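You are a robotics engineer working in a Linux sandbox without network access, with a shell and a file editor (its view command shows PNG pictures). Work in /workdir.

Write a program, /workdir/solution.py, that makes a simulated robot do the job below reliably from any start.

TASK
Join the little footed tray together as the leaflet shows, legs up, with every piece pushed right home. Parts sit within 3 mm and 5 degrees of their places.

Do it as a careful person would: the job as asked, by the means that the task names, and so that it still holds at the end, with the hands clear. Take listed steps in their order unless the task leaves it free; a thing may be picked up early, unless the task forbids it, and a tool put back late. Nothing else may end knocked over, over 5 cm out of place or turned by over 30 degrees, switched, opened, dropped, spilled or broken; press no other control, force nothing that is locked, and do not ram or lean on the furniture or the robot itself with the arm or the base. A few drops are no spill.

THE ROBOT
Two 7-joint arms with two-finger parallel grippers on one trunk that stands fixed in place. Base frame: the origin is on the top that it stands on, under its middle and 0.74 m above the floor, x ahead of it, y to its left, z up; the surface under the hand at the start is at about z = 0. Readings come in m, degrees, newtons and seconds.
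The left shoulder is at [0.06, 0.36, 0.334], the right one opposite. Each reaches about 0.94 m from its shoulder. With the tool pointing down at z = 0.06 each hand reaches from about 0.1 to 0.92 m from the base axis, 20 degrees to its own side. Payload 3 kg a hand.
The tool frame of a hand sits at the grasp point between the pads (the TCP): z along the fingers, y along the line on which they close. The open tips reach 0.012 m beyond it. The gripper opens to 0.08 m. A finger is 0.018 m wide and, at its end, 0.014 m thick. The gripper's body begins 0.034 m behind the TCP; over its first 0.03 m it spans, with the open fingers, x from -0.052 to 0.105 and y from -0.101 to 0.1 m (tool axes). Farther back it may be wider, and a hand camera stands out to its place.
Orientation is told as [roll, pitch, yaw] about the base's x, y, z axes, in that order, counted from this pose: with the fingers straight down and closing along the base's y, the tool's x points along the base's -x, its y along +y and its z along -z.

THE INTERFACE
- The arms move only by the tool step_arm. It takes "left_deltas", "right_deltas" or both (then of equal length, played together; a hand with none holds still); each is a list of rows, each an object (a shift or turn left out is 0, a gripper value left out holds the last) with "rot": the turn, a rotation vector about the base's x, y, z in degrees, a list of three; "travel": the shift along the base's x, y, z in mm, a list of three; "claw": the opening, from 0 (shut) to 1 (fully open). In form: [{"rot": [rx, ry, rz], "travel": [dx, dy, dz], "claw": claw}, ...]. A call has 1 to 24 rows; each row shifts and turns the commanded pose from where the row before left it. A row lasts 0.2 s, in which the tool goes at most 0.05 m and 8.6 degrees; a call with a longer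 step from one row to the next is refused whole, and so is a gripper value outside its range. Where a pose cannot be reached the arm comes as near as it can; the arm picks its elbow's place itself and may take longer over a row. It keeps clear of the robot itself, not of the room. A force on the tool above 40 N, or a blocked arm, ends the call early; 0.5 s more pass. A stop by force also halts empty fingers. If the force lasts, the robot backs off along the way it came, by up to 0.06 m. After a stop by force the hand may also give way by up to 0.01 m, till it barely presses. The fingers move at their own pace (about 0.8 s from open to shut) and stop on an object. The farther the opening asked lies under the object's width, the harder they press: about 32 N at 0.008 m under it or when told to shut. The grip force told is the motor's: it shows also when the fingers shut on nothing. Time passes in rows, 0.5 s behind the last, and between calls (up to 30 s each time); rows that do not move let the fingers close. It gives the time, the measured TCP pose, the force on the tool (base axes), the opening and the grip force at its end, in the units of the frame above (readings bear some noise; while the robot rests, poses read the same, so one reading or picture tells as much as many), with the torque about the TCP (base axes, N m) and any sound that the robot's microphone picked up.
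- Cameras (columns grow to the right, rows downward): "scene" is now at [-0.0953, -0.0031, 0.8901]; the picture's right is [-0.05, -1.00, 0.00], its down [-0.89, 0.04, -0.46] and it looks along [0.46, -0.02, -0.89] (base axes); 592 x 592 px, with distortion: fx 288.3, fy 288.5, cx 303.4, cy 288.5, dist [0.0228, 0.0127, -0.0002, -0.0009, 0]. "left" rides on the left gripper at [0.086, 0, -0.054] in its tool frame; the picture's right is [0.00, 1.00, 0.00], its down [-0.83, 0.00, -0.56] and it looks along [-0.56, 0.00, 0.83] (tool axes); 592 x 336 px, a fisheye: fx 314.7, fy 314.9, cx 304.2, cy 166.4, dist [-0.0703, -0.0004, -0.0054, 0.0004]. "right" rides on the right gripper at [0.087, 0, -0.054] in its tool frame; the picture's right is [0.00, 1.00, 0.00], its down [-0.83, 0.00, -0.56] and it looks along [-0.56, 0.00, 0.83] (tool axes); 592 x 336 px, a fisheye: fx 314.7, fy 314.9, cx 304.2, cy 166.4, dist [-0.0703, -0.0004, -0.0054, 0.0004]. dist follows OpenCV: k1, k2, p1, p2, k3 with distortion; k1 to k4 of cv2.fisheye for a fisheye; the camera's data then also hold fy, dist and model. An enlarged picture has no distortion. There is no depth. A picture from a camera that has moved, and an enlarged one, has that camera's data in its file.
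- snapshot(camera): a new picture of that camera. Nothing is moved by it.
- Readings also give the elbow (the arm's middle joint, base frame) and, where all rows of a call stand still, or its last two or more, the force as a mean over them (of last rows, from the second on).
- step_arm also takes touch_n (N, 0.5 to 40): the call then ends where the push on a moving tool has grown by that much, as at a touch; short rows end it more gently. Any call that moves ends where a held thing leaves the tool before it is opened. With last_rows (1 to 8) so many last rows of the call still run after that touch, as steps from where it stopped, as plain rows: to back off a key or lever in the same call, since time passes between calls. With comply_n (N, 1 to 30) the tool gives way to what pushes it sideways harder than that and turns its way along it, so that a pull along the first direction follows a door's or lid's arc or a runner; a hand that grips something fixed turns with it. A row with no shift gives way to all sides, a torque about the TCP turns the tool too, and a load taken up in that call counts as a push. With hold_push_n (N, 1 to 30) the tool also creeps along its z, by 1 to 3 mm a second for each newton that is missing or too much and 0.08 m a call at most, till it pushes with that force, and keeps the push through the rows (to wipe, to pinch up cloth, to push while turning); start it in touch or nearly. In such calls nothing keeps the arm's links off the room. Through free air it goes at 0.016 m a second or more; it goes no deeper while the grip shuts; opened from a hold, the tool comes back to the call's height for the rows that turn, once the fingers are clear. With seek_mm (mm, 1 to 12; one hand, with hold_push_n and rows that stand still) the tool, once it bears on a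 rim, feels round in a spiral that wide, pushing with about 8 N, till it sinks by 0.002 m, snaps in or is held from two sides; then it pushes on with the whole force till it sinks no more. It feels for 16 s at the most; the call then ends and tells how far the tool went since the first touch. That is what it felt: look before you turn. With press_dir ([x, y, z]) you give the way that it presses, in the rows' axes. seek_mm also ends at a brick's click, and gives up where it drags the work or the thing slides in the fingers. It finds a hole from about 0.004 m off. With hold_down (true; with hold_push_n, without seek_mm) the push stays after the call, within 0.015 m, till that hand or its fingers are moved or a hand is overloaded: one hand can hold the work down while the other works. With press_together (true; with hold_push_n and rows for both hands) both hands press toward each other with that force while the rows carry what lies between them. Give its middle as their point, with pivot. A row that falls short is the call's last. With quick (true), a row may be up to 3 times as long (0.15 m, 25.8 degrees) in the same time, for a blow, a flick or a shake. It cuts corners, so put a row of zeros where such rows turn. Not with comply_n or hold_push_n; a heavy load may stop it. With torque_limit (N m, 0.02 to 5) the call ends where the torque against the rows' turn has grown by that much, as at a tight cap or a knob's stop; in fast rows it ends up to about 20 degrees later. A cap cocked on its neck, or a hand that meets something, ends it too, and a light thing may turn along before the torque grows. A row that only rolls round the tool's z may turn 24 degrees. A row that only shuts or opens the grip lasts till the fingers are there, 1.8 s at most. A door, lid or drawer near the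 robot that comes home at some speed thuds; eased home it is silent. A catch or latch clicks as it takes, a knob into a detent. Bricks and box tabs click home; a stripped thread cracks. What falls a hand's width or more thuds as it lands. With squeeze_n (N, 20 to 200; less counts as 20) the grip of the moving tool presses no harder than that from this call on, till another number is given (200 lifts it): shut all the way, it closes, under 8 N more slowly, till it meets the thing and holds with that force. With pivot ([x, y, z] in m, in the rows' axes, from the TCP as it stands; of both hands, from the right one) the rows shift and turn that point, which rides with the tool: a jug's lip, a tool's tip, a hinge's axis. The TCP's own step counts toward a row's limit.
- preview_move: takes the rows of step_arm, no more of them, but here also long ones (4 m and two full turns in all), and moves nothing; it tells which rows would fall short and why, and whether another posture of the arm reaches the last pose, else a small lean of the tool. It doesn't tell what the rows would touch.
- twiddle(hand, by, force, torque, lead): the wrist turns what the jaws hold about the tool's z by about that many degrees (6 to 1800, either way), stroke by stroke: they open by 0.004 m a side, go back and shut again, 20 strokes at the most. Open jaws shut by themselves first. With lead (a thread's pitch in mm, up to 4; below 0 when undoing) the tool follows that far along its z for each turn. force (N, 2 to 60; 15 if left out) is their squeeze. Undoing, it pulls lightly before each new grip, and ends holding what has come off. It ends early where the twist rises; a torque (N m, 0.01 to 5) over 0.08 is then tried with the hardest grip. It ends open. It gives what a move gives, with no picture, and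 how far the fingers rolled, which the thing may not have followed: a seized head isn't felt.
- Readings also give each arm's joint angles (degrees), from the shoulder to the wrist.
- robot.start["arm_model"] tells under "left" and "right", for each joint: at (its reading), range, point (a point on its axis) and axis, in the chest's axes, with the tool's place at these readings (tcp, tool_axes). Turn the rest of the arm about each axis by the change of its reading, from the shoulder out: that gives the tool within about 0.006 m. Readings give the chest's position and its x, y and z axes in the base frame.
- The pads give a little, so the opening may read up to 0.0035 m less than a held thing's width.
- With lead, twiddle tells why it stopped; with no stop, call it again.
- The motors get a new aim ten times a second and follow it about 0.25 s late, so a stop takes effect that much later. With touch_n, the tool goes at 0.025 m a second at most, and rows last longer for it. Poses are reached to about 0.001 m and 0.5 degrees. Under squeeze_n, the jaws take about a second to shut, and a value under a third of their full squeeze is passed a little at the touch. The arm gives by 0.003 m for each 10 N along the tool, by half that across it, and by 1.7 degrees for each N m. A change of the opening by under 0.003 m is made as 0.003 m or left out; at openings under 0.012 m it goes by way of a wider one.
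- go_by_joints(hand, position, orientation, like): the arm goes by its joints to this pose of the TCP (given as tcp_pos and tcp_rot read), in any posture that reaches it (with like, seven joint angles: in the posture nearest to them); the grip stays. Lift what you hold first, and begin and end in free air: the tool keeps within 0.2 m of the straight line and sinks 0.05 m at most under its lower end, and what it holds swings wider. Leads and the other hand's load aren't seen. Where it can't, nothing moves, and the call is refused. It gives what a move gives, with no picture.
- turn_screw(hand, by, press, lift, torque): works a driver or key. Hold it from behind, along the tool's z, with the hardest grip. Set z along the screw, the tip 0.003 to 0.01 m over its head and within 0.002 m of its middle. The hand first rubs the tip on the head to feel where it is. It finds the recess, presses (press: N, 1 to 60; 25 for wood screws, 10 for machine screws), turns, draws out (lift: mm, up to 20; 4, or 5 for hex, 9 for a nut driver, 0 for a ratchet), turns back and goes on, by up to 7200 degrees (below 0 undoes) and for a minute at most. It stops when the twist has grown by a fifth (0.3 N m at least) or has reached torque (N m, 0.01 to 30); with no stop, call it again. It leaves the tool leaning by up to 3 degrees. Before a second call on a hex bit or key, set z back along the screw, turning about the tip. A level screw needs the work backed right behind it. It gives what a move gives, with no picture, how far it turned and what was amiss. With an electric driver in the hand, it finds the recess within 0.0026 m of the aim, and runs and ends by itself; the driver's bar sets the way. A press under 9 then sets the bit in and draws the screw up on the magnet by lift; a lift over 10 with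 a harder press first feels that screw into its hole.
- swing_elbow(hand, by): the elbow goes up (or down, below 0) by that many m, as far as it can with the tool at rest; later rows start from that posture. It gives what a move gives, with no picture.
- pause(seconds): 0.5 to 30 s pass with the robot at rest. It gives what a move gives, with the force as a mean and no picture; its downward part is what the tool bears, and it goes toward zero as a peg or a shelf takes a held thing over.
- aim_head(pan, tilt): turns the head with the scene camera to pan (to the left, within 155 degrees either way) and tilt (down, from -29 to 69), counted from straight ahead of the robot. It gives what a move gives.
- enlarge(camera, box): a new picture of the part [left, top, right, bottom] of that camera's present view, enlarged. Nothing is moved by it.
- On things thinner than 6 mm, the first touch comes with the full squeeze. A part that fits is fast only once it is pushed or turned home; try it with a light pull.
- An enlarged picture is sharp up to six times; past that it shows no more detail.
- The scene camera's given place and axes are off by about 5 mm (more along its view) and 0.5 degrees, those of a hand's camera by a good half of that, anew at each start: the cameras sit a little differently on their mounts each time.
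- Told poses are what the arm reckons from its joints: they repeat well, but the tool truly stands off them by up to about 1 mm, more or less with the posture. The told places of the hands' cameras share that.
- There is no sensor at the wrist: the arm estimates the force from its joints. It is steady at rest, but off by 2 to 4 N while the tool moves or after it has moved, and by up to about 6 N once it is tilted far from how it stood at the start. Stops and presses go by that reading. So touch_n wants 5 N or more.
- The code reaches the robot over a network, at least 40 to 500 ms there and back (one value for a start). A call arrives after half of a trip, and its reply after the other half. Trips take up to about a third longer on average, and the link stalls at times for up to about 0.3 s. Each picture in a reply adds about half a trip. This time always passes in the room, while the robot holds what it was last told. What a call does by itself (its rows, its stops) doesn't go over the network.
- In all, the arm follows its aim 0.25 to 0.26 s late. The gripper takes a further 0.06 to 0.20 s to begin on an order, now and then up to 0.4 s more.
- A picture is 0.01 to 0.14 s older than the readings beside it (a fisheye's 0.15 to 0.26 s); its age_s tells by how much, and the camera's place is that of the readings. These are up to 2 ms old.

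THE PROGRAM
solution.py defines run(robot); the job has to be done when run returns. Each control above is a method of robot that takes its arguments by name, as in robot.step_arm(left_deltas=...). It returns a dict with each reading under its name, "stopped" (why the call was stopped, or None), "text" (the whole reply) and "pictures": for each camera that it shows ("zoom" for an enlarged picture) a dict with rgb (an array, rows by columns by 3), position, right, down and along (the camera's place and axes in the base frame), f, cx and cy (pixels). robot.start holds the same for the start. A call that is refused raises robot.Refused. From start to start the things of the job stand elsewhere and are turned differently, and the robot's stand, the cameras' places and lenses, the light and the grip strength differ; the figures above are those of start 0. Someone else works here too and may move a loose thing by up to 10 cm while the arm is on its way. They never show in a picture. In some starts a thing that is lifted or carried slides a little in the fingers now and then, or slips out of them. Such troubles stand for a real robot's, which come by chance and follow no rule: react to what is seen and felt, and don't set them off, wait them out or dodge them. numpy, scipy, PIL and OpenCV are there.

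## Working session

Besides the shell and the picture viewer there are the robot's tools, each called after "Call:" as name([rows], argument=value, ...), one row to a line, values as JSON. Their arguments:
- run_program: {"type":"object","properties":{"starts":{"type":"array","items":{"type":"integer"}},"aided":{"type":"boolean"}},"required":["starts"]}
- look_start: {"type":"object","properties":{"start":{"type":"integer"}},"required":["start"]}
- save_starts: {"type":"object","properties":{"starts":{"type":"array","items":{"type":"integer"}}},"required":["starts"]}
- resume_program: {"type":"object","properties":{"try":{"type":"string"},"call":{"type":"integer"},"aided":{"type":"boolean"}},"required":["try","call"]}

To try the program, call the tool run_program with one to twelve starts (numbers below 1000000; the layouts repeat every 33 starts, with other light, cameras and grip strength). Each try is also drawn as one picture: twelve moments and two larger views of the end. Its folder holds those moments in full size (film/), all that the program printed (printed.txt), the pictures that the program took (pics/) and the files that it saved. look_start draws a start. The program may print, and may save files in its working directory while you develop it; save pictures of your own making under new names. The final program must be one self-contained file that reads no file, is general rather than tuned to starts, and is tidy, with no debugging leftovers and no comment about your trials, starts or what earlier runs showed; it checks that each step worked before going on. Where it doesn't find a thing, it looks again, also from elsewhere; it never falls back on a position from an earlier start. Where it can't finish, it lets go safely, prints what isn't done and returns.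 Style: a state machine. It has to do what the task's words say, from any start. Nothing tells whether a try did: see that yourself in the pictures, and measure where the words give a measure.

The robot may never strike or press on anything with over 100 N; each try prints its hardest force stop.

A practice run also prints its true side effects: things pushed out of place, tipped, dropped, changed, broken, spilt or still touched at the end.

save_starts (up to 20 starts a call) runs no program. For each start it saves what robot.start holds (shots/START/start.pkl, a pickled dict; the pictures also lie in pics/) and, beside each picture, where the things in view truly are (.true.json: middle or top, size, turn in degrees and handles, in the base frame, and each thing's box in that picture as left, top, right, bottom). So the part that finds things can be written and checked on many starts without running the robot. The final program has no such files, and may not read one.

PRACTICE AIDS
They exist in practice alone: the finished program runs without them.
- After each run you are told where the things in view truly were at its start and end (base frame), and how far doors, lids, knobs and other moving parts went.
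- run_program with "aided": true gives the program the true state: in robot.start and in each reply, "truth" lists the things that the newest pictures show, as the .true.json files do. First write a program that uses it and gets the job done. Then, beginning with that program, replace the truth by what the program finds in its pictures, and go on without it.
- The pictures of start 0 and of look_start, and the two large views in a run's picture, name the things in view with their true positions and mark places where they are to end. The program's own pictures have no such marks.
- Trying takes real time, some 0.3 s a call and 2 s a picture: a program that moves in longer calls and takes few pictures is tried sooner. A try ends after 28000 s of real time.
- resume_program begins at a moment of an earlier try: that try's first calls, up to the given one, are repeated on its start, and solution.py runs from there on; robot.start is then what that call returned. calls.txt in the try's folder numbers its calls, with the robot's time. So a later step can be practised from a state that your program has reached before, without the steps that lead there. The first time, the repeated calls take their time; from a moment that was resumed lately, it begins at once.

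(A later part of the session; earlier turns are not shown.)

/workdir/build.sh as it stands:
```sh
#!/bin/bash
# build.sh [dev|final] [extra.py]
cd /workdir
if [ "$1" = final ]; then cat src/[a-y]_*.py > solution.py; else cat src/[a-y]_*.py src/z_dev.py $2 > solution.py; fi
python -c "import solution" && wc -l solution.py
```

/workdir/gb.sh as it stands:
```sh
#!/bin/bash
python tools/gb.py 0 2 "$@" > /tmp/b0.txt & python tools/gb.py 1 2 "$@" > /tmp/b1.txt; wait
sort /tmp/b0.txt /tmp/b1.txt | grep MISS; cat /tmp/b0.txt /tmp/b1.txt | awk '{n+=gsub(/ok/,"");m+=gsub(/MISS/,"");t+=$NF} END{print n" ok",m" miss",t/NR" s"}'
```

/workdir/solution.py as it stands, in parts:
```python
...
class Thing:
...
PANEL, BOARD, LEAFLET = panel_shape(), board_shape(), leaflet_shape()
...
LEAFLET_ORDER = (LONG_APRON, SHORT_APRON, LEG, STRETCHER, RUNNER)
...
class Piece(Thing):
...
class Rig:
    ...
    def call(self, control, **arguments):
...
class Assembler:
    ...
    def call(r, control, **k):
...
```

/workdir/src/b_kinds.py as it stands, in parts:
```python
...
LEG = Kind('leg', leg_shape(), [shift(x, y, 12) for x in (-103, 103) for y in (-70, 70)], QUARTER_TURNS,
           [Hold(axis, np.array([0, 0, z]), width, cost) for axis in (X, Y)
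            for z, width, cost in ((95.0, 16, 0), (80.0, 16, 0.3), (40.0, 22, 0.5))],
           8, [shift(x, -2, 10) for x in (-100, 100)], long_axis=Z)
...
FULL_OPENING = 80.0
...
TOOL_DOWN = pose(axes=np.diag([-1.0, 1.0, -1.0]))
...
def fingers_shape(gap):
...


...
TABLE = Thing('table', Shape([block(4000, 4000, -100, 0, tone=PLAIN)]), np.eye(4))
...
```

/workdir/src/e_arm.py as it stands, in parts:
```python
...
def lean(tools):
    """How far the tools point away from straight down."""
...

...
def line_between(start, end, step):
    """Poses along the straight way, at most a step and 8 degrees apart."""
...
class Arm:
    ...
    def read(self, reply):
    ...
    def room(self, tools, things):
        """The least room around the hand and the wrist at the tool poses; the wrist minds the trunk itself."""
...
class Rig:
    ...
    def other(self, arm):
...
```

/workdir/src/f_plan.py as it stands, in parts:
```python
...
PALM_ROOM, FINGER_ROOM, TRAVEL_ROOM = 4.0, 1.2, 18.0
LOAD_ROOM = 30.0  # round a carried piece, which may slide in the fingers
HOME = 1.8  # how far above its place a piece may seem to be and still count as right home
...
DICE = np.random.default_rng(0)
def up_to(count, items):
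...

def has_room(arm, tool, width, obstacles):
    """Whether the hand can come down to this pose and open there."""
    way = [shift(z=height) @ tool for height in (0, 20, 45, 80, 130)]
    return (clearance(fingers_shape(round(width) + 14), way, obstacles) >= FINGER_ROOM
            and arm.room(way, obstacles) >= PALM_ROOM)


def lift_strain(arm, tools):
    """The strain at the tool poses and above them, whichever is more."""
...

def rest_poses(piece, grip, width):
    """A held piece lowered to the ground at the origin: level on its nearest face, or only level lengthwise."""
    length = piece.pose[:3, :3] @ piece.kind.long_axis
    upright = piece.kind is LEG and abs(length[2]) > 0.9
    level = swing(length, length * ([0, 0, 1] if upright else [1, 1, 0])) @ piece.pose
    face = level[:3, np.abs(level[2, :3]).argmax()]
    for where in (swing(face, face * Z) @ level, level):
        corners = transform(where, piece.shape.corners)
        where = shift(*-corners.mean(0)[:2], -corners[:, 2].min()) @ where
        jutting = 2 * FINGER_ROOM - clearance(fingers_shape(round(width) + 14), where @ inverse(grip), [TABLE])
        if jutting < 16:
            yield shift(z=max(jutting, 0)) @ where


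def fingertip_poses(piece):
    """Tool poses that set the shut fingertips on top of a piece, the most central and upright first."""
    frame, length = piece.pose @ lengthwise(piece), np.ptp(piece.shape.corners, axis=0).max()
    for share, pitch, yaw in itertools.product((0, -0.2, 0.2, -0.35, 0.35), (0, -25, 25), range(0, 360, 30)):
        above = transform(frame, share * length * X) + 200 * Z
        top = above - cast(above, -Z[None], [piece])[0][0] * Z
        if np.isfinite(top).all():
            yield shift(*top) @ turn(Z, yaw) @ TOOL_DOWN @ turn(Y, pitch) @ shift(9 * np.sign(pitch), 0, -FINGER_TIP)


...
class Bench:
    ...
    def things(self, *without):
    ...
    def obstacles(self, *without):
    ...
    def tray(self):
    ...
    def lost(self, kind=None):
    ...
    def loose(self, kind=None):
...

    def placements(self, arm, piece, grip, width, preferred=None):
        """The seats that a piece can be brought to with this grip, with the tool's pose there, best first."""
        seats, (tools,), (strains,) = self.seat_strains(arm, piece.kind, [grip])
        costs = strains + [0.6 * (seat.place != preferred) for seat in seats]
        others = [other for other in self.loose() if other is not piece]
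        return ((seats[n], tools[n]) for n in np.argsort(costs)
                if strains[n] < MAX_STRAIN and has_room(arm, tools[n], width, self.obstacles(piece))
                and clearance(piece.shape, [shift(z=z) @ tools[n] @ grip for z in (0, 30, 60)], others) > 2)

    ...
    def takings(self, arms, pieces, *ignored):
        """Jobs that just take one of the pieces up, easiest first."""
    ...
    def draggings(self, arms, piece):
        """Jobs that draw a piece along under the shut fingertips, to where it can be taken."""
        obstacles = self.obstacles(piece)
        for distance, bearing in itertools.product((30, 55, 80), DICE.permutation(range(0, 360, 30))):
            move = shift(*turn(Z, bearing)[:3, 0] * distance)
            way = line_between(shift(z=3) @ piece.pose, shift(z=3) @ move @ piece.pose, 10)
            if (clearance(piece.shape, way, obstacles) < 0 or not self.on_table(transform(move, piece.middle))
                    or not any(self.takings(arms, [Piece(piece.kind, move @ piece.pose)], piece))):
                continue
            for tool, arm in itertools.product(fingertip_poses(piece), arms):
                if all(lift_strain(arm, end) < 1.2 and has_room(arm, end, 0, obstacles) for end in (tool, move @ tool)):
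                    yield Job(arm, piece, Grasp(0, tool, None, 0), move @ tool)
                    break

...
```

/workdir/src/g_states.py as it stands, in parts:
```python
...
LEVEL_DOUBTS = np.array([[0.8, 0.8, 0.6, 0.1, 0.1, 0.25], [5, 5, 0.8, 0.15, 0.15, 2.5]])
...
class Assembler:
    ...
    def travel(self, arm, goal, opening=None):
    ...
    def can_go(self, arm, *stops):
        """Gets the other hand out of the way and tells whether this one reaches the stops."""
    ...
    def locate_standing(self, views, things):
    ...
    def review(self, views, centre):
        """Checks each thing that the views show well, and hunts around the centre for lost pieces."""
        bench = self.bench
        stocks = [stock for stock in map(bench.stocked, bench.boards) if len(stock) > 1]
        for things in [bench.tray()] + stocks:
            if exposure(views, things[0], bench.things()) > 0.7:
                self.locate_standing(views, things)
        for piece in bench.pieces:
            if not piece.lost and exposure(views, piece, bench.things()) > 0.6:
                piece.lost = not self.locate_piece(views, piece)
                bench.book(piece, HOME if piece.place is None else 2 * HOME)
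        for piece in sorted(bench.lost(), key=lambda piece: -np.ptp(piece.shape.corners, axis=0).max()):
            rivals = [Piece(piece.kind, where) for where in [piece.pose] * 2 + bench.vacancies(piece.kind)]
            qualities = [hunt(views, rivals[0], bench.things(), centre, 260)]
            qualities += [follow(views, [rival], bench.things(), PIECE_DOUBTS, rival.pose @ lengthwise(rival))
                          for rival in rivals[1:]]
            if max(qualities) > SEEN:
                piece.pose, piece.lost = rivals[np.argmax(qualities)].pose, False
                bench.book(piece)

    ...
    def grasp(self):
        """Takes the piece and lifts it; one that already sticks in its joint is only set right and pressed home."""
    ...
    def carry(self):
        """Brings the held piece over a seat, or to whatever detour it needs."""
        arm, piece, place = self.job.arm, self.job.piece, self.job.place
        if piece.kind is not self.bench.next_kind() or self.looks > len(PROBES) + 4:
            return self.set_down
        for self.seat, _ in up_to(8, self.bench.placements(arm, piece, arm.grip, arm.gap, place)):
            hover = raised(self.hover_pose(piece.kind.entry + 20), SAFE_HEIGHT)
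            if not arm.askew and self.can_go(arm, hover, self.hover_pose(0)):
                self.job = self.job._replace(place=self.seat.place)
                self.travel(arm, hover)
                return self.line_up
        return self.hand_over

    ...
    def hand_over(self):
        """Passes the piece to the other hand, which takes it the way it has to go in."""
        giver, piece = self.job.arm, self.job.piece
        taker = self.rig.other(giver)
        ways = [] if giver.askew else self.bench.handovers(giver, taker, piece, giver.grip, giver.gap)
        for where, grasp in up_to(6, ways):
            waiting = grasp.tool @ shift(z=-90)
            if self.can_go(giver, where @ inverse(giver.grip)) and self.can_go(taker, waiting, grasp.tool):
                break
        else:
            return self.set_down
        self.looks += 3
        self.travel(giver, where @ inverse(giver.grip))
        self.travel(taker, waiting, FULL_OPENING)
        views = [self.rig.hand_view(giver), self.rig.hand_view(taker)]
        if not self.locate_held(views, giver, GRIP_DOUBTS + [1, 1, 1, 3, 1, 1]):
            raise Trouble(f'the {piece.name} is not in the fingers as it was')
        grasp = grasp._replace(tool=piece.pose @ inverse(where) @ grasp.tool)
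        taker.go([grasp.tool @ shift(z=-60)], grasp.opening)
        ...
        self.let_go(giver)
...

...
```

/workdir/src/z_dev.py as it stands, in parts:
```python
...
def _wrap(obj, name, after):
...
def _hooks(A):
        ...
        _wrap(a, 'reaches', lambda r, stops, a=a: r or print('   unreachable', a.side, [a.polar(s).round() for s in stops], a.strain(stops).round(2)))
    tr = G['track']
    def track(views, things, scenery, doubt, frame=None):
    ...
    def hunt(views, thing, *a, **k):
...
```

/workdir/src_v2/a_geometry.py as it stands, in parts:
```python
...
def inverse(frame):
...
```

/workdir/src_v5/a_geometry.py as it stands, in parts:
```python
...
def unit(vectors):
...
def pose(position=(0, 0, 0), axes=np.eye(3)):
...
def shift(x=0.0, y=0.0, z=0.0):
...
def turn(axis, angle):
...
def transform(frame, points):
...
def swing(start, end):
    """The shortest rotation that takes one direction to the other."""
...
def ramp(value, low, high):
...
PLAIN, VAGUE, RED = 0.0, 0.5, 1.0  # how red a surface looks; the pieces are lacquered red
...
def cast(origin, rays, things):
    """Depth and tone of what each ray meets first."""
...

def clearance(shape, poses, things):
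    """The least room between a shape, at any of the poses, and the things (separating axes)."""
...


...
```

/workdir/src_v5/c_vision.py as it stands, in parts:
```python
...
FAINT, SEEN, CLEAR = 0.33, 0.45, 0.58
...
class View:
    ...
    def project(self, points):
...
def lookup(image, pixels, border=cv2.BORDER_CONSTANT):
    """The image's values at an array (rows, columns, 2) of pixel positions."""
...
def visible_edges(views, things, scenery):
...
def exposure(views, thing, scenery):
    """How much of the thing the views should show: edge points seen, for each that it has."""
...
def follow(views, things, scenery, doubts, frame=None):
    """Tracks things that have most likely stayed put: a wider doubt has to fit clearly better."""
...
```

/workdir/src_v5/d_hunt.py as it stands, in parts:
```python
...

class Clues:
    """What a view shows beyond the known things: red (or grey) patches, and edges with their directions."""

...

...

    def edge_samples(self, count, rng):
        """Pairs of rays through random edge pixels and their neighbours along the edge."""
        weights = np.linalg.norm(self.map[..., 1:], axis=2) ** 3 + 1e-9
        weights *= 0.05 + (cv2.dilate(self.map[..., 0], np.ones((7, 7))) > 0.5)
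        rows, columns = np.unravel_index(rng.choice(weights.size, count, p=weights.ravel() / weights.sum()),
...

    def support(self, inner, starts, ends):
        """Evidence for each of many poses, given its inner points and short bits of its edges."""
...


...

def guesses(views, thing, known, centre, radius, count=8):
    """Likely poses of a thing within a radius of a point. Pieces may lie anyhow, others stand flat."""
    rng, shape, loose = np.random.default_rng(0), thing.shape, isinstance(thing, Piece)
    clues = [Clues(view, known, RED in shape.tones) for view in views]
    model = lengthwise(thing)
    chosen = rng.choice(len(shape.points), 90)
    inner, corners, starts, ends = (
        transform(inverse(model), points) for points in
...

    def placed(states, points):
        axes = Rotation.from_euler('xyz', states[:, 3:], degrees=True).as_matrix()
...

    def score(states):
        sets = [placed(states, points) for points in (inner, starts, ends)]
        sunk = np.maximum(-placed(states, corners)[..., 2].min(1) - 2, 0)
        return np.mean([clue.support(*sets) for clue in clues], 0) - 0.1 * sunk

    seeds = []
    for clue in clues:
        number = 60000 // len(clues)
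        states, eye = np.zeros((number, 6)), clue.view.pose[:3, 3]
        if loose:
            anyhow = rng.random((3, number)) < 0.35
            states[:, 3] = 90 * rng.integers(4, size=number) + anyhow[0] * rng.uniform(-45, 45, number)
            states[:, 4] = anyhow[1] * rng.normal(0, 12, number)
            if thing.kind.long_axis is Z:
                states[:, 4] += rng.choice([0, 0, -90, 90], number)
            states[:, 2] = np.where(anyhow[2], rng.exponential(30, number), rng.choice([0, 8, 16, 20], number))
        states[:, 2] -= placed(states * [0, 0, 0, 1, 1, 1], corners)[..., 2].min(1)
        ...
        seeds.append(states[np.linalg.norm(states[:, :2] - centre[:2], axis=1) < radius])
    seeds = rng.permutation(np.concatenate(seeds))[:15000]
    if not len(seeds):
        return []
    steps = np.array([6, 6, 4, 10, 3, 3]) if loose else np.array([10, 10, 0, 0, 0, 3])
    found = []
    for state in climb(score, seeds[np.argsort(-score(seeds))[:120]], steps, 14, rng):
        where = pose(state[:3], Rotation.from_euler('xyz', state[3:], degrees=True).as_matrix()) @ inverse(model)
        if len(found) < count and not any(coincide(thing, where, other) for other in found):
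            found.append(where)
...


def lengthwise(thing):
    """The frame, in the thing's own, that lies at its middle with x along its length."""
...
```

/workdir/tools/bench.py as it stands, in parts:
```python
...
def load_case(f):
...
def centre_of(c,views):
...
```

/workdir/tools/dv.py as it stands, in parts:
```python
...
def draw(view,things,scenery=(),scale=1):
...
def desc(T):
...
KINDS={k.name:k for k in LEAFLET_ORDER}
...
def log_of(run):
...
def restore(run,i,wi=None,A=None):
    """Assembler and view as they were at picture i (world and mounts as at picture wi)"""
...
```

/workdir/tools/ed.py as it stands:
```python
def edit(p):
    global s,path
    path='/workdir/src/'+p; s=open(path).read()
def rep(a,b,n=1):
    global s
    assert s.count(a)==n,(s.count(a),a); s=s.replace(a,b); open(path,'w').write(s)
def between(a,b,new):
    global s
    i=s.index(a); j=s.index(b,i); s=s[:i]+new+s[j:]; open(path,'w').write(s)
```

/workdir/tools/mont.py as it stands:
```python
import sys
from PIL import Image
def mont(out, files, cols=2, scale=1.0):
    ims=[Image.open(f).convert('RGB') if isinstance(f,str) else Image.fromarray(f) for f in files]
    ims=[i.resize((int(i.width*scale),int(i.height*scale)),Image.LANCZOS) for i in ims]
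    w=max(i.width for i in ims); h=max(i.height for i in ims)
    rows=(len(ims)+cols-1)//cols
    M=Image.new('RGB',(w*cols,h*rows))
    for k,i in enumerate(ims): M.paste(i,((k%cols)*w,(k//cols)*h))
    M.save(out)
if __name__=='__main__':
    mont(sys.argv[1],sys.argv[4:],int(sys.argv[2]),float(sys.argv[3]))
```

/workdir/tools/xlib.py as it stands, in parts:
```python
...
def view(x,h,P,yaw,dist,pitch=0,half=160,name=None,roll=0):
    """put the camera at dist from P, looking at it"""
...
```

```bash
cd /workdir && cat > /tmp/e3.py <<'EOF'
exec(open('/workdir/tools/ed.py').read())
edit('a_geometry.py')
rep('''def clearance(shape, poses, things):''','''def within(points, things):
    """Which of the points lie inside a thing."""
    inside = np.zeros(points.shape[:-1], bool)
    for thing in things:
        shape, local = thing.shape, transform(inverse(thing.pose).astype(points.dtype), points)
        near = ((local > shape.bounds[0]) & (local < shape.bounds[1])).all(-1)
        inside[near] |= ((local[near, None] > shape.low) & (local[near, None] < shape.high)).all(-1).any(-1)
    return inside


def clearance(shape, poses, things):''')
edit('d_hunt.py')
rep('''        sunk = np.maximum(-placed(states, corners)[..., 2].min(1) - 2, 0)
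        return np.mean([clue.support(*sets) for clue in clues], 0) - 0.1 * sunk
''','''        bottom = placed(states, corners)[..., 2].min(1)
        oddness = np.maximum(-0.1 * (bottom + 2), P['float'] * (bottom - 20)).clip(0) + P['pen'] * within(sets[0], near).mean(1)
        return np.mean([clue.support(*sets) for clue in clues], 0) - oddness
''')
rep('''    model = lengthwise(thing)
''','''    model = lengthwise(thing)
    near = [other for other in known if loose and np.linalg.norm(other.middle - centre) < radius + 150]
''')
rep('''            states[:, 4] = anyhow[1] * rng.normal(0, 12, number)
            if thing.kind.long_axis is Z:
                states[:, 4] += rng.choice([0, 0, -90, 90], number)
''','''            states[:, 4] = rng.choice(P['pitch'], number) * rng.uniform(-1, 1, number)
            if thing.kind.long_axis is Z:
                states[:, 4] += rng.choice([0, -90, 90], number, p=P['up'])
''')
rep("[:15000]","[:P['seeds']]")
rep("number = 60000 //","number = 4 * P['seeds'] //")
rep("[:120]], steps, 14, rng)","[:P['top']]], steps, P['rounds'], rng)")
rep("np.array([6, 6, 4, 10, 3, 3])","np.array(P['steps'])")
rep("class Clues:","P = dict(float=0.003, pen=2.0, pitch=[0, 0, 15, 50], up=[.8, .1, .1], seeds=15000, top=120, rounds=14, steps=[6, 6, 4, 10, 3, 3])\n\n\nclass Clues:")
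EOF
python /tmp/e3.py; H="28_027 29_017 31_072 31_075 31_079 31_082 33_052 33_055 29_026 35_013"; echo "$H" > /tmp/hard; ./gb.sh $H; echo "P.update(steps=[6,6,5,12,7,5])" > /tmp/patch.py; ./gb.sh $H;  echo "P.update(steps=[6,6,5,12,7,5],pen=0)" > /tmp/patch.py; ./gb.sh $H
```

```text
025_start28_027 long apron z 24 ok 0.69 MISS 0.39 MISS 0.39 3.8s
025_start29_017 long apron z 32 MISS 0.22 MISS 0.00 MISS 0.00 4.6s
025_start31_075 leg z 43 MISS 0.35 ok 0.71 ok 0.71 3.9s
025_start31_079 leg z 45 ok 0.70 ok 0.74 MISS 0.37 4.1s
025_start31_082 leg z 45 MISS 0.44 MISS 0.42 MISS 0.37 4.2s
20 ok 10 miss 4.05 s
025_start28_027 long apron z 24 ok 0.69 MISS 0.39 MISS 0.39 3.8s
025_start29_017 long apron z 32 MISS 0.22 MISS 0.35 MISS 0.35 4.5s
025_start31_079 leg z 45 MISS 0.43 ok 0.74 MISS 0.29 3.9s
025_start31_082 leg z 45 MISS 0.41 ok 0.71 MISS 0.38 4.5s
21 ok 9 miss 4.07 s
025_start28_027 long apron z 24 ok 0.69 MISS 0.35 MISS 0.35 3.9s
025_start29_017 long apron z 32 MISS 0.00 MISS 0.20 MISS 0.00 4.9s
025_start31_079 leg z 45 ok 0.53 MISS 0.42 ok 0.74 3.8s
025_start31_082 leg z 45 ok 0.71 MISS 0.37 ok 0.71 4.5s
025_start35_013 long apron z 40 ok 0.72 MISS 0.00 MISS 0.00 4.4s
21 ok 9 miss 4.21 s
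```

```bash
cd /workdir && cat > t32.py <<'EOF'
src=open('/workdir/tools/bench.py').read().split("if __name__")[0]; exec(src)
import os
_rng=np.random.default_rng; OFF=[0]
np.random.default_rng=lambda s=None:_rng(s+OFF[0])
P.update(steps=[6,6,5,12,7,5]); ims=[]
_climb=climb; S={}
def climb(score,starts,steps,rounds,rng):
    r=_climb(score,starts,steps,rounds,rng)
    if len(starts)>50: S['score']=score; S['r']=r; S['starts']=starts
    return r
for name in sys.argv[1:]:
    f=glob.glob('/workdir/cases/*%s.pkl'%name)[0]
    c,A,views=load_case(f); b=A.bench; centre=centre_of(c,views); p=b.lost(KINDS[c['kind']])[0]
    if os.path.exists(f+'.npy'): T=np.load(f+'.npy')
    else:
        for OFF[0] in range(12):
            if hunt(views,p,b.things(),c['truth'][0],30)>0.58: break
        T=p.pose; np.save(f+'.npy',T)
    OFF[0]=0; guesses(views,p,b.things(),centre,260)
    L=T@lengthwise(p); st=np.r_[L[:3,3],Rotation.from_matrix(L[:3,:3]).as_euler('xyz',degrees=True)]
    print(name,st.round(),'true score',S['score'](st[None]),'found',S['score'](S['r'])[[0,1,2,5,20,60,119]],'seeds',S['score'](S['starts'])[[0,119]],'near',(np.linalg.norm(S['starts'][:,:2]-st[:2],axis=1)<25).sum())
    for v in views[:2]:
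        m=Clues(v,b.things(),True).map; u=v.project(st[:3]).astype(int); u=np.clip(u,110,np.array(m.shape[1::-1])-110); sl=np.s_[u[1]-110:u[1]+110,u[0]-110:u[0]+110]
        e=np.linalg.norm(m[...,1:],axis=2); im=np.dstack([np.clip(m[...,0],0,1)*255,np.clip(e*2,0,1)*255,np.clip(-m[...,0],0,1)*90]).astype(np.uint8)
        ims+=[v.image[...,:3][sl].astype(np.uint8),im[sl]]
mont('/workdir/view/a.png',ims,4,1.5)
EOF
python t32.py 28_027 31_079 31_082 33_052 35_013
```

```text
28_027 [ 553. -124.   24.  -89.   -0.  168.] true score [0.33] found [0.57 0.55 0.55 0.53 0.45 0.4  0.19] seeds [0.38 0.12] near 32
31_079 [ 552.  -96.   44. -179.  -36.   88.] true score [0.31] found [0.37 0.33 0.33 0.28 0.16 0.09 0.02] seeds [ 0.24 -0.01] near 21
31_082 [552. -95.  44.   1. -36.  88.] true score [0.45] found [0.43 0.42 0.42 0.38 0.25 0.12 0.03] seeds [0.31 0.01] near 22
33_052 [ 511.   70.   37.  -84.  -31. -117.] true score [0.54] found [0.69 0.69 0.68 0.63 0.48 0.32 0.08] seeds [0.6  0.05] near 74
35_013 [582.  -5.  39.   0.   0.  34.] true score [0.56] found [0.56 0.55 0.54 0.51 0.45 0.35 0.16] seeds [0.35 0.11] near 59
```

View /workdir/view/a.png

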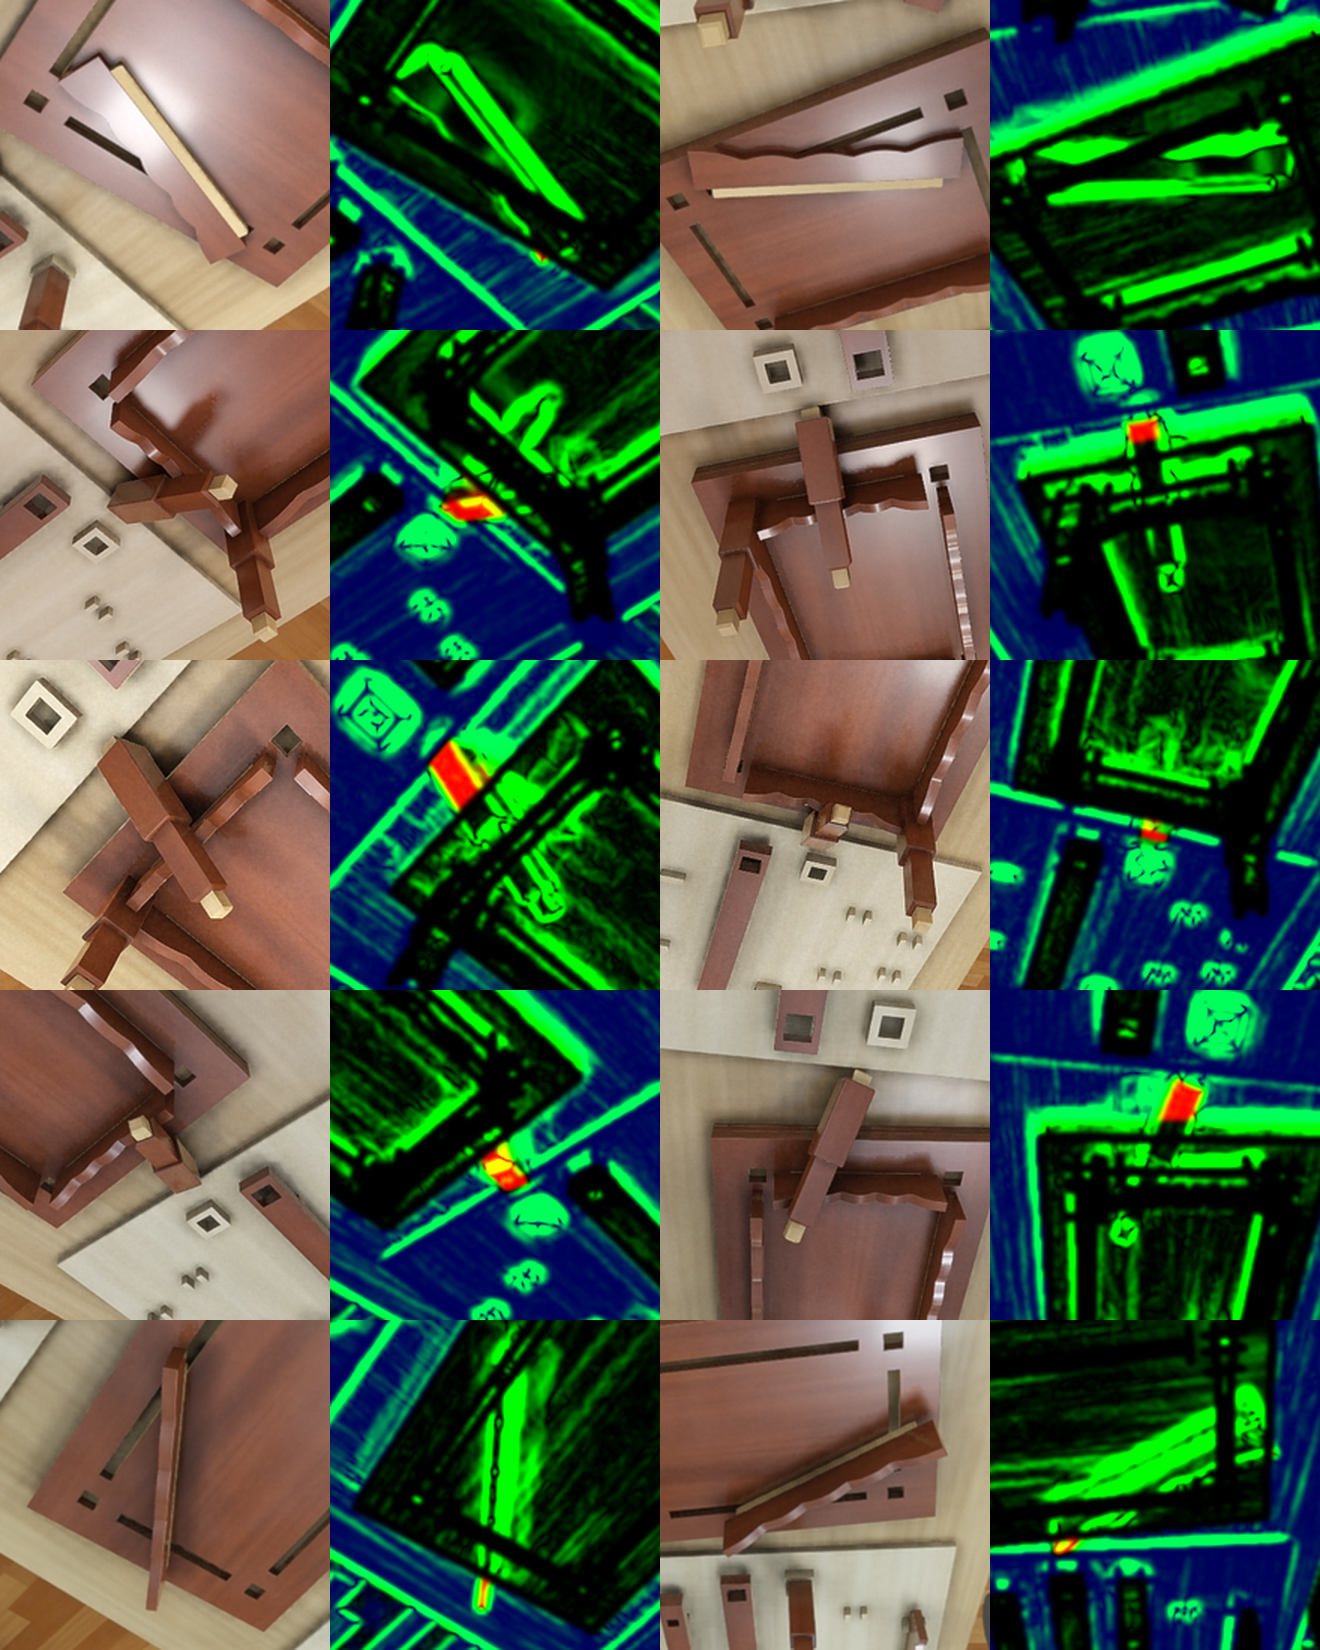

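```bash
cd /workdir && cat > /tmp/e4.py <<'EOF'
exec(open('/workdir/tools/ed.py').read())
edit('d_hunt.py')
between('class Clues:','    def edge_samples','''class Clues:
    """What a view shows beyond the known things: red (or grey) patches, edges with their directions,
    and bare wood in front of red things."""

    def __init__(self, view, known, red):
        self.view = view
        height, width = view.valid.shape
        pixels = np.stack(np.meshgrid(np.arange(0, width, 2), np.arange(0, height, 2)), -1) + 0.5
        rays, eye = view.rays(pixels.reshape(-1, 2)), view.pose[:3, 3]

        def mask(flags):
            coarse = cv2.dilate(flags.reshape(pixels.shape[:2]).astype(np.float32), np.ones((3, 3)))
            return cv2.resize(coarse, (width, height))

        unhidden = view.valid * (1 - mask(np.isfinite(cast(eye, rays, view.screens)[0])))
        rgb, tones = cv2.GaussianBlur(view.image[..., :3], (0, 0), 1.0), cast(eye, rays, known)[1]
        redness, greyness = ramp(view.image[..., 3], 0.05, 0.2), ramp((rgb[..., 2] + 1) / (rgb[..., 0] + 12), 0.72, 0.84)
        colour = (2 * (redness if red else greyness) - 1) * (1 - mask(tones > PLAIN))
        bare = (1 - redness) * (1 - greyness) * ramp(rgb[..., 1], 50, 90) * (1 - mask(tones == PLAIN))
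        across, down = (np.gradient(rgb, axis=axis) / (rgb.mean(2, keepdims=True) + 40) for axis in (1, 0))
        xx, yy, xy = (across * across).sum(2), (down * down).sum(2), (across * down).sum(2)
        lines = np.dstack([yy - xx, -2 * xy]) / (xx + yy + 0.04 ** 2)[..., None]
        novel = np.ones_like(unhidden)
        for edges in visible_edges([view], known, []) if known else []:
            for pixel, along in zip(edges.pixels, edges.along):
                cv2.line(novel, *(tuple(int(n) for n in pixel + side * along) for side in (-9, 9)), 0.0, 5)
        self.map = cv2.GaussianBlur(np.dstack([colour, lines * novel[..., None], bare]).astype(np.float32)
                                    * unhidden[..., None], (0, 0), 1.5)

''')
rep("np.linalg.norm(self.map[..., 1:], axis=2)","np.linalg.norm(self.map[..., 1:3], axis=2)")
rep("weights *= 0.05 + (cv2.dilate(self.map[..., 0], np.ones((7, 7))) > 0.5)","weights *= 0.05 + (cv2.dilate(self.map[..., ::3].max(2), np.ones((7, 7))) > 0.5)")
between("    def support(","def guesses(",'''    def support(self, inner, bare, starts, ends):
        """Evidence for each of many poses, given points in its body and its bare parts, and bits of its edges."""
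        pixels = self.view.project(starts)
        along = unit(self.view.project(ends) - pixels)
        lines = lookup(self.map, pixels)
        score = 1.5 * (lines[..., 1] * (2 * along[..., 0] ** 2 - 1)
                       + lines[..., 2] * 2 * along[..., 0] * along[..., 1]).mean(1)
        score += P['bare'] * lookup(self.map, self.view.project(bare))[..., 3].sum(1) / max(bare.shape[1], 1)
        return score + lookup(self.map, self.view.project(inner))[..., 0].mean(1)


def inner_points(shape, count, rng, tone=None):
    """Random points within the blocks of one tone; by default, of the one that gives the shape its colour."""
    volumes = (shape.high - shape.low).prod(1) * (shape.tones == (shape.tones.max() if tone is None else tone))
    chosen = rng.choice(len(volumes), count, p=volumes / volumes.sum())
    return rng.uniform(shape.low[chosen], shape.high[chosen])


''')
between("    inner, corners, starts, ends = (","    def placed(","""    bare = inner_points(shape, 16, rng, PLAIN) if loose and thing.kind.footed else np.zeros((0, 3))
    inner, bare, corners, starts, ends = (
        transform(inverse(model), points) for points in
        (inner_points(shape, 50, rng), bare, shape.corners, shape.points[chosen], (shape.points + shape.tangents)[chosen]))

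""")
rep("for points in (inner, starts, ends)]","for points in (inner, bare, starts, ends)]")
rep("steps=[6, 6, 4, 10, 3, 3])","steps=[6, 6, 5, 12, 7, 5], bare=1.0, count=8)")
rep("len(found) < count","len(found) < P['count']")
EOF
python /tmp/e4.py; H=$(cat /tmp/hard); rm /tmp/patch.py; ./gb.sh $H; echo "P.update(bare=2)" > /tmp/patch.py; ./gb.sh $H;  echo "P.update(count=24)" > /tmp/patch.py; ./gb.sh $H
```

```text
025_start29_017 long apron z 32 MISS 0.00 MISS 0.68 MISS 0.00 5.5s
27 ok 3 miss 4.61 s
025_start29_017 long apron z 32 MISS 0.21 MISS 0.23 MISS 0.00 5.7s
025_start31_072 leg z 43 ok 0.73 MISS 0.00 ok 0.73 4.9s
025_start35_013 long apron z 40 MISS 0.33 MISS 0.13 ok 0.72 4.2s
24 ok 6 miss 4.66 s
025_start29_017 long apron z 32 MISS 0.09 MISS 0.84 MISS 0.02 6.9s
27 ok 3 miss 7.44 s
```

```bash
cd /workdir && cat > /tmp/e5.py <<'EOF'
exec(open('/workdir/tools/ed.py').read())
edit('d_hunt.py')
between("P = dict(","class Clues:","")
rep("P['bare'] * lookup","lookup")
rep("""        oddness = np.maximum(-0.1 * (bottom + 2), P['float'] * (bottom - 20)).clip(0) + P['pen'] * within(sets[0], near).mean(1)
        return np.mean([clue.support(*sets) for clue in clues], 0) - oddness
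""","""        sunk, afloat, overlap = np.maximum(-2 - bottom, 0), np.maximum(bottom - 20, 0), within(sets[0], near).mean(1)
        return np.mean([clue.support(*sets) for clue in clues], 0) - 0.1 * sunk - 0.003 * afloat - 2 * overlap
""")
rep("P['pitch']","[0, 0, 15, 50]"); rep("P['up']","[0.8, 0.1, 0.1]"); rep("[:P['seeds']]","[:15000]"); rep("4 * P['seeds']","60000")
rep("[:P['top']]], steps, P['rounds'], rng)","[:120]], steps, 14, rng)"); rep("P['steps']","[6, 6, 5, 12, 7, 5]"); rep("P['count']","count"); rep("count=8","count=12")
rep("anyhow = rng.random((3, number)) < 0.35","rolled, propped = rng.random((2, number)) < 0.35")
rep("anyhow[0]","rolled"); rep("anyhow[2]","propped")
rep("rng, shape, loose = np.random.default_rng(0), thing.shape, isinstance(thing, Piece)","rng, shape, loose = DICE, thing.shape, isinstance(thing, Piece)")
rep("rng, shape, loose = DICE, thing.shape, isinstance(thing, Piece)","rng, shape, loose = np.random.default_rng(0), thing.shape, isinstance(thing, Piece)")
edit('g_states.py')
between("        stocks = [stock for stock in","        for piece in bench.pieces:\n            if not piece.lost and exposure","""        if exposure(views, bench.panel, bench.things()) > 0.7:
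            self.locate_standing(views, bench.tray())
        for board, *stock in map(bench.stocked, bench.boards):
            if (exposure(views, board, bench.things()) > 0.7
                    and follow(views, [board], bench.things(), LEVEL_DOUBTS) < SEEN and stock):
                self.locate_standing(views, [board] + stock)
""")
rep("""                          for rival in rivals[1:]]
            if max(qualities) > SEEN:
""","""                          for rival in rivals[1:]]
            qualities *= np.array([exposure(views, rival, bench.things()) > 0.5 for rival in rivals])
            if max(qualities) > (SEEN + CLEAR) / 2:
""")
between("        for where, grasp in up_to(6, ways):","        self.travel(taker, waiting, FULL_OPENING)","""        for where, grasp in up_to(8, ways):
            waiting = grasp.tool @ shift(z=-90)
            if self.can_go(giver, where @ inverse(giver.grip)):
                self.travel(giver, where @ inverse(giver.grip))
                if self.can_go(taker, waiting, grasp.tool):
                    break
        else:
            return self.set_down
        self.looks += 3
""")
rep("up_to(8, self.bench.placements(arm, piece, arm.grip, arm.gap, place))","up_to(8, self.bench.placements(arm, piece, arm.grip, arm.gap, place, GRIP_SLACK))")
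edit('f_plan.py')
rep("LOAD_ROOM =","GRIP_SLACK = 2.2  # how much of that room a grip may lose by turning out other than planned\nLOAD_ROOM =")
rep('''def has_room(arm, tool, width, obstacles):''','''def has_room(arm, tool, width, obstacles, slack=0.0):''')
rep('''way, obstacles) >= FINGER_ROOM
            and arm.room(way, obstacles) >= PALM_ROOM)''','''way, obstacles) >= FINGER_ROOM - slack
            and arm.room(way, obstacles) >= PALM_ROOM - slack)''')
rep("def placements(self, arm, piece, grip, width, preferred=None):","def placements(self, arm, piece, grip, width, preferred=None, slack=0.0):")
rep("and has_room(arm, tools[n], width, self.obstacles(piece))\n","and has_room(arm, tools[n], width, self.obstacles(piece), slack)\n")
between("def rest_poses(","def fingertip_poses(",'''def rest_poses(piece, grip, width):
    """A held piece lowered to the ground at the origin: on a face that the fingers leave free, or as it hangs."""
    hanging, length = TOOL_DOWN @ grip, piece.kind.long_axis
    level = swing(piece.pose[:3, :3] @ length, piece.pose[:3, :3] @ length * [1, 1, 0]) @ piece.pose
    faces = [face for face in np.r_[np.eye(3), -np.eye(3)] if face @ length == 0 or face @ length * length[2] > 0]
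    poses = [swing(hanging[:3, :3] @ face, Z) @ hanging for face in faces]
    for where in sorted(poses, key=lambda where: lean(where @ inverse(grip)))[:2] + [level]:
        corners = transform(where, piece.shape.corners)
        where = shift(*-corners.mean(0)[:2], -corners[:, 2].min()) @ where
        jutting = 2 * FINGER_ROOM - clearance(fingers_shape(round(width) + 14), where @ inverse(grip), [TABLE])
        if jutting < 16:
            yield shift(z=max(jutting, 0)) @ where


''')
rep("itertools.product((30, 55, 80), DICE","itertools.product((15, 30, 55, 80, 120), DICE")
edit('z_dev.py')
rep("""    tr = G['track']""","""    _wrap(rig.robot, 'preview_move', lambda r, **k: 'fall short' in r['text'] and print('   preview:', r['text'][:200].replace('\\n', ' | '))) if hasattr(rig.robot, 'preview_move') else 0
    tr = G['track']""")
EOF
python /tmp/e5.py; cat > t33.py <<'EOF'
exec(open('/workdir/tools/dv.py').read())
L=log_of('025_start31'); n=len(L['pics'])-1
A,v=restore('025_start31',n); b=A.bench
for t in b.things(): print(t.name,desc(t.pose@lengthwise(t)),getattr(t,'place',None))
p=b.loose(LEG)[0]
print([ (o.name,round(clearance(p.shape,p.pose,[o]),1)) for o in b.things(p) if clearance(p.shape,p.pose,[o])<50])
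t=time.time(); print('takings',len(list(b.takings(A.rig.arms,[p]))),time.time()-t)
for j in up_to(6,b.draggings(A.rig.arms,p)): print(j.arm.side,desc(j.grasp.tool),(j.target-j.grasp.tool)[:3,3],time.time()-t)
mont('/workdir/view/a.png',[draw(restore('025_start31',i)[1],b.things()) for i in (n-5,n-4,n-3)],3,0.9)
EOF
python t33.py
```

```text
panel [549.3  25.1  10. ] rpy [  0.01   0.04 -91.83] None
leaflet [223.    8.9 130.4] rpy [-0.13 -0.36 77.06] None
board [ 554.3 -278.     8.6] rpy [ 0.04 -0.03 86.88] None
board [438.7 328.3   8.9] rpy [ -0.01  -0.06 -81.  ] None
long apron [619.2  22.8  31.6] rpy [-0.01 -0.04 88.17] 1
short apron [552.6 128.   31.6] rpy [ 0.04 -0.01 -1.83] 0
leg [476.  -75.7  71.6] rpy [ 109.18  -89.96 -111.01] 2
leg [615.9 -80.1  71.7] rpy [-160.82  -89.96 -111.01] 3
stretcher [ 499.5 -275.1   21.5] rpy [ 0.12 -0.05 86.92] None
long apron [479.3  27.3  31.5] rpy [  0.01   0.04 -91.83] 0
short apron [546.  -77.9  31.5] rpy [ -0.04   0.01 178.17] 1
leg [480.2 184.1  11.2] rpy [  0.41  -0.   179.98] None
leg [622.5 125.8  71.8] rpy [  19.18  -89.96 -111.01] 1
stretcher [492.8 337.7  21.7] rpy [  0.07   0.   -81.12] None
foot runner [ 386.5 -274.8    6.4] rpy [-0.49  0.04 82.11] None
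foot runner [435.9 460.8  16.4] rpy [-179.55    5.48   99.85] None
[('panel', np.float64(11.1)), ('board', np.float64(-1.2)), ('short apron', np.float64(39.7)), ('stretcher', np.float64(23.5))]
takings 0 0.45815157890319824
left [480.2 184.1  33.8] rpy [180.   0. 180.] [-12.99  -7.5    0.  ] 0.9423978328704834
```

View /workdir/view/a.png

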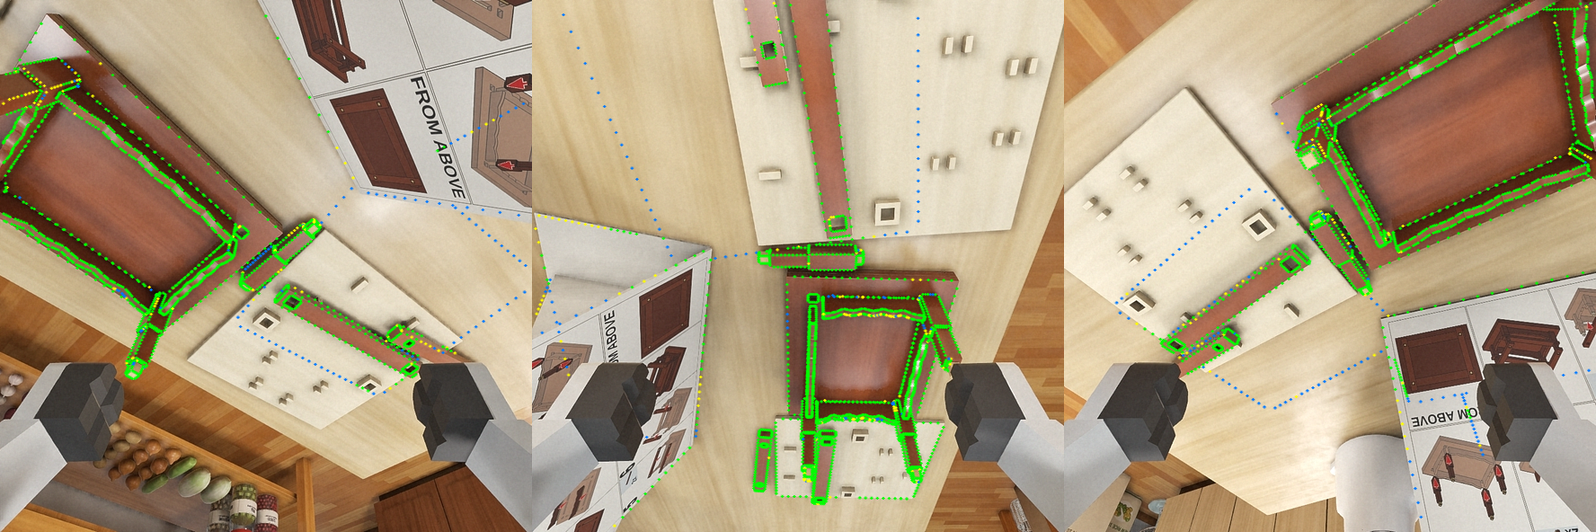

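```bash
cd /workdir && head -3 runs/025_start31/calls.txt | cut -c1-200; cat > tools/mkresume.py <<'EOF'
# mkresume.py run pic [state] : builds solution.py that goes on from the first call after that picture's state began
exec(open('/workdir/tools/dv.py').read())
import base64,os,re
run,i=sys.argv[1],int(sys.argv[2]); state=sys.argv[3] if len(sys.argv)>3 else 'search'
L=log_of(run); e=L['pics'][i]
start=dict(L['start']); start['pictures']={k:dict(v,rgb=v['rgb'].shape) for k,v in start['pictures'].items()}; start.pop('truth',None)
blob=base64.b64encode(pickle.dumps(dict(start=start,world=e['world'],mounts=e['mounts'],arms=e['arms']))).decode()
open('/tmp/res.py','w').write('''
_MAX=%s
import base64
_S=pickle.loads(base64.b64decode(%r))
for v in _S['start']['pictures'].values(): v['rgb']=np.zeros(v['rgb'],np.uint8)
_run=run
def run(robot):
    robot.start=_S['start']; _run(robot)
def _setup(A):
    b=A.bench; K={k.name:k for k in LEAFLET_ORDER}
    for name,T,place,lost,loaded in _S['world']:
        if name=='panel': b.panel=Thing(name,PANEL,T.copy())
        elif name=='leaflet': b.leaflet=Thing(name,LEAFLET,T.copy())
        elif name=='board': b.boards.append(Thing(name,BOARD,T.copy()))
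        else:
            p=Piece(K[name],T.copy()); p.place=place; p.lost=lost; b.pieces.append(p)
    for m,x in zip([a.mount_error for a in A.rig.arms]+[A.rig.scene_error],_S['mounts']): m[:]=x
    A.rig.call('pause',seconds=0.5)
    for a in A.rig.arms: a.aim=a.pose
    A.focus=(b.lost() or [b.panel])[0].middle; A.survey=A.%s
'''%(os.environ.get('MAX',12),blob,state))
os.system('/workdir/build.sh dev /tmp/res.py')
n=-1
for l in open('/workdir/runs/%s/calls.txt'%run):
    if 'enlarge' in l or 'snapshot' in l:
        n+=1
        if n==i: print(l[:100]); break
EOF
python tools/mkresume.py 025_start31 180
```

```text
1 4.4 s step_arm
2 9.5 s step_arm
3 9.6 s snapshot
2090 solution.py
870 1536.4 s enlarge
```

Call:
resume_program(try="025_start31", call=870, aided=true)

```text
start 31: the program ran to its end; ended at 2340 s after 410 calls; force stops 0; side effects: none; picture: runs/026_start31/film.png
truly, at the start (base frame, m): footed tray panel middle [0.549, 0.024, 0.01], turned 88.0 degrees; square leg middle [0.562, -0.179, 0.07], turned 87.0 degrees; square leg middle [0.562, 0.242, 0.07], turned 94.0 degrees; square leg middle [0.551, -0.378, 0.07], turned 87.0 degrees; square leg middle [0.548, 0.441, 0.07], turned 94.0 degrees; long apron middle [0.609, -0.281, 0.028], turned 87.0 degrees; short apron middle [0.666, -0.284, 0.028], turned 87.0 degrees; long stretcher middle [0.499, -0.275, 0.022], turned 87.0 degrees; foot runner middle [0.387, -0.275, 0.007], turned -98.0 degrees; long apron middle [0.608, 0.345, 0.028], turned 94.0 degrees; short apron middle [0.664, 0.349, 0.028], turned 94.0 degrees; long stretcher middle [0.498, 0.337, 0.022], turned 94.0 degrees; foot runner middle [0.436, 0.46, 0.016], turned -80.0 degrees; first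 footed tray board middle [0.554, -0.278, 0.009], turned 87.0 degrees; second footed tray board middle [0.553, 0.341, 0.009], turned 94.0 degrees; footed tray leaflet middle [0.223, 0.01, 0.133], turned 76.0 degrees
truly, at the end (base frame, m): footed tray panel middle [0.549, 0.024, 0.01], turned 88.0 degrees; square leg middle [0.616, -0.081, 0.072], turned 88.0 degrees; square leg middle [0.48, 0.184, 0.011], turned -90.0 degrees; square leg middle [0.483, 0.13, 0.072], turned -92.0 degrees; square leg middle [0.623, 0.125, 0.072], turned -92.0 degrees; long apron middle [0.619, 0.022, 0.032], turned 88.0 degrees; short apron middle [0.553, 0.128, 0.032], turned -2.0 degrees; long stretcher middle [0.5, -0.278, 0.022], turned 88.0 degrees; foot runner middle [0.387, -0.275, 0.007], turned -98.0 degrees; long apron middle [0.48, 0.026, 0.032], turned 88.0 degrees; short apron middle [0.546, -0.078, 0.032], turned 178.0 degrees; long stretcher middle [0.498, 0.337, 0.022], turned 94.0 degrees; foot runner middle [0.436, 0.46, 0.016], turned -80.0 degrees
Setback: the left arm was stopped: stopped in row 7 (left hand): the held thing left the t
Setback: no hand can take a leg.
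Setback: no hand can take a leg.
Setback: no hand can take a leg.
Setback: no hand can take a leg.
Not joined: 1 x leg, 2 x stretcher, 2 x foot runner
1629 heard: thud
```

```bash
cd /workdir; grep -v "^   track\|^   misfit\|^      off\|^    [lr] \|hunt" runs/026_start31/log.txt | cut -c1-150 | head -60; cat > t33.py <<'EOF'
exec(open('/workdir/tools/dv.py').read())
L=log_of('026_start31'); n=len(L['pics'])-1
A,v=restore('026_start31',n); b=A.bench
p=b.loose(LEG)[0]
print([ (o.name,round(clearance(p.shape,p.pose,[o]),1)) for o in b.things(p) if clearance(p.shape,p.pose,[o])<50])
obstacles=b.obstacles(p); arms=A.rig.arms
for distance,bearing in itertools.product((15,30,55,80,120),range(0,360,30)):
    move = shift(*turn(Z, bearing)[:3, 0] * distance)
    way = line_between(shift(z=3) @ p.pose, shift(z=3) @ move @ p.pose, 10)
    c=clearance(p.shape, way, obstacles)
    if c<0: continue
    tk=any(b.takings(arms, [Piece(p.kind, move @ p.pose)], p))
    n=sum(all(lift_strain(arm, end) < 1.2 and has_room(arm, end, 0, obstacles) for end in (tool, move @ tool)) for tool, arm in itertools.product(fingertip_poses(p), arms))
    print(distance,bearing,'clr %.1f'%c,tk,n)
EOF
python t33.py
```

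```text
[search] t=1546 cpu=0 
   pic 0 left
   pic 1 left
   pic 2 left
[choose] t=1561 cpu=7 
[inspect] t=1561 cpu=7 
   pic 3 left
   pic 4 left
   pic 5 left
[choose] t=1590 cpu=14 
    straighten left [-59.2, -23.3, 1.0, 129.8, 0.5, 73.5, -0.6] None
[approach] t=1610 cpu=15 left leg cost 0.20 open 36 place 1
   pic 6 left
[grasp] t=1617 cpu=16 
[carry] t=1627 cpu=16 
Setback: the left arm was stopped: stopped in row 7 (left hand): the held thing left the tool; the commanded pose is now the measured one.
[recover] t=1629 cpu=16 
[search] t=1632 cpu=16 
   pic 7 left
   pic 8 left
   pic 9 left
[choose] t=1646 cpu=24 
[inspect] t=1646 cpu=24 
   pic 10 left
   pic 11 left
   pic 12 left
[choose] t=1668 cpu=28 
[approach] t=1668 cpu=30 left leg cost 0.86 open 36 place 2
   pic 13 left
[grasp] t=1681 cpu=30 
[carry] t=1690 cpu=30 
[line_up] t=1694 cpu=30 
   pic 14 left
   pic 15 scene
[carry] t=1696 cpu=32 
[line_up] t=1709 cpu=32 
   pic 16 left
   pic 17 scene
[insert] t=1710 cpu=33 
   height left 6.7
[withdraw] t=1718 cpu=33 
[carry] t=1719 cpu=33 
[line_up] t=1721 cpu=33 
   pic 18 left
   pic 19 scene
[insert] t=1722 cpu=33 
   height left 6.9
[withdraw] t=1730 cpu=33 
[carry] t=1731 cpu=33 
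[line_up] t=1733 cpu=33 
   pic 20 left
   pic 21 scene
[insert] t=1734 cpu=34 
   height left 7.8
[withdraw] t=1742 cpu=34 
[carry] t=1743 cpu=34 
[line_up] t=1745 cpu=34 
   pic 22 left
   pic 23 scene
[insert] t=1746 cpu=34 
[('panel', np.float64(11.2)), ('board', np.float64(6.1)), ('short apron', np.float64(39.8)), ('leg', np.float64(32.6)), ('stretcher', np.float64(23.5))]
15 0 clr 3.5 False 19
15 180 clr 3.5 False 17
15 210 clr 3.3 False 18
15 330 clr 3.5 False 14
30 0 clr 3.5 False 11
30 180 clr 3.5 False 4
55 0 clr 3.5 False 13
55 180 clr 2.6 False 1
80 0 clr 3.5 False 10
120 0 clr 3.5 False 12
```

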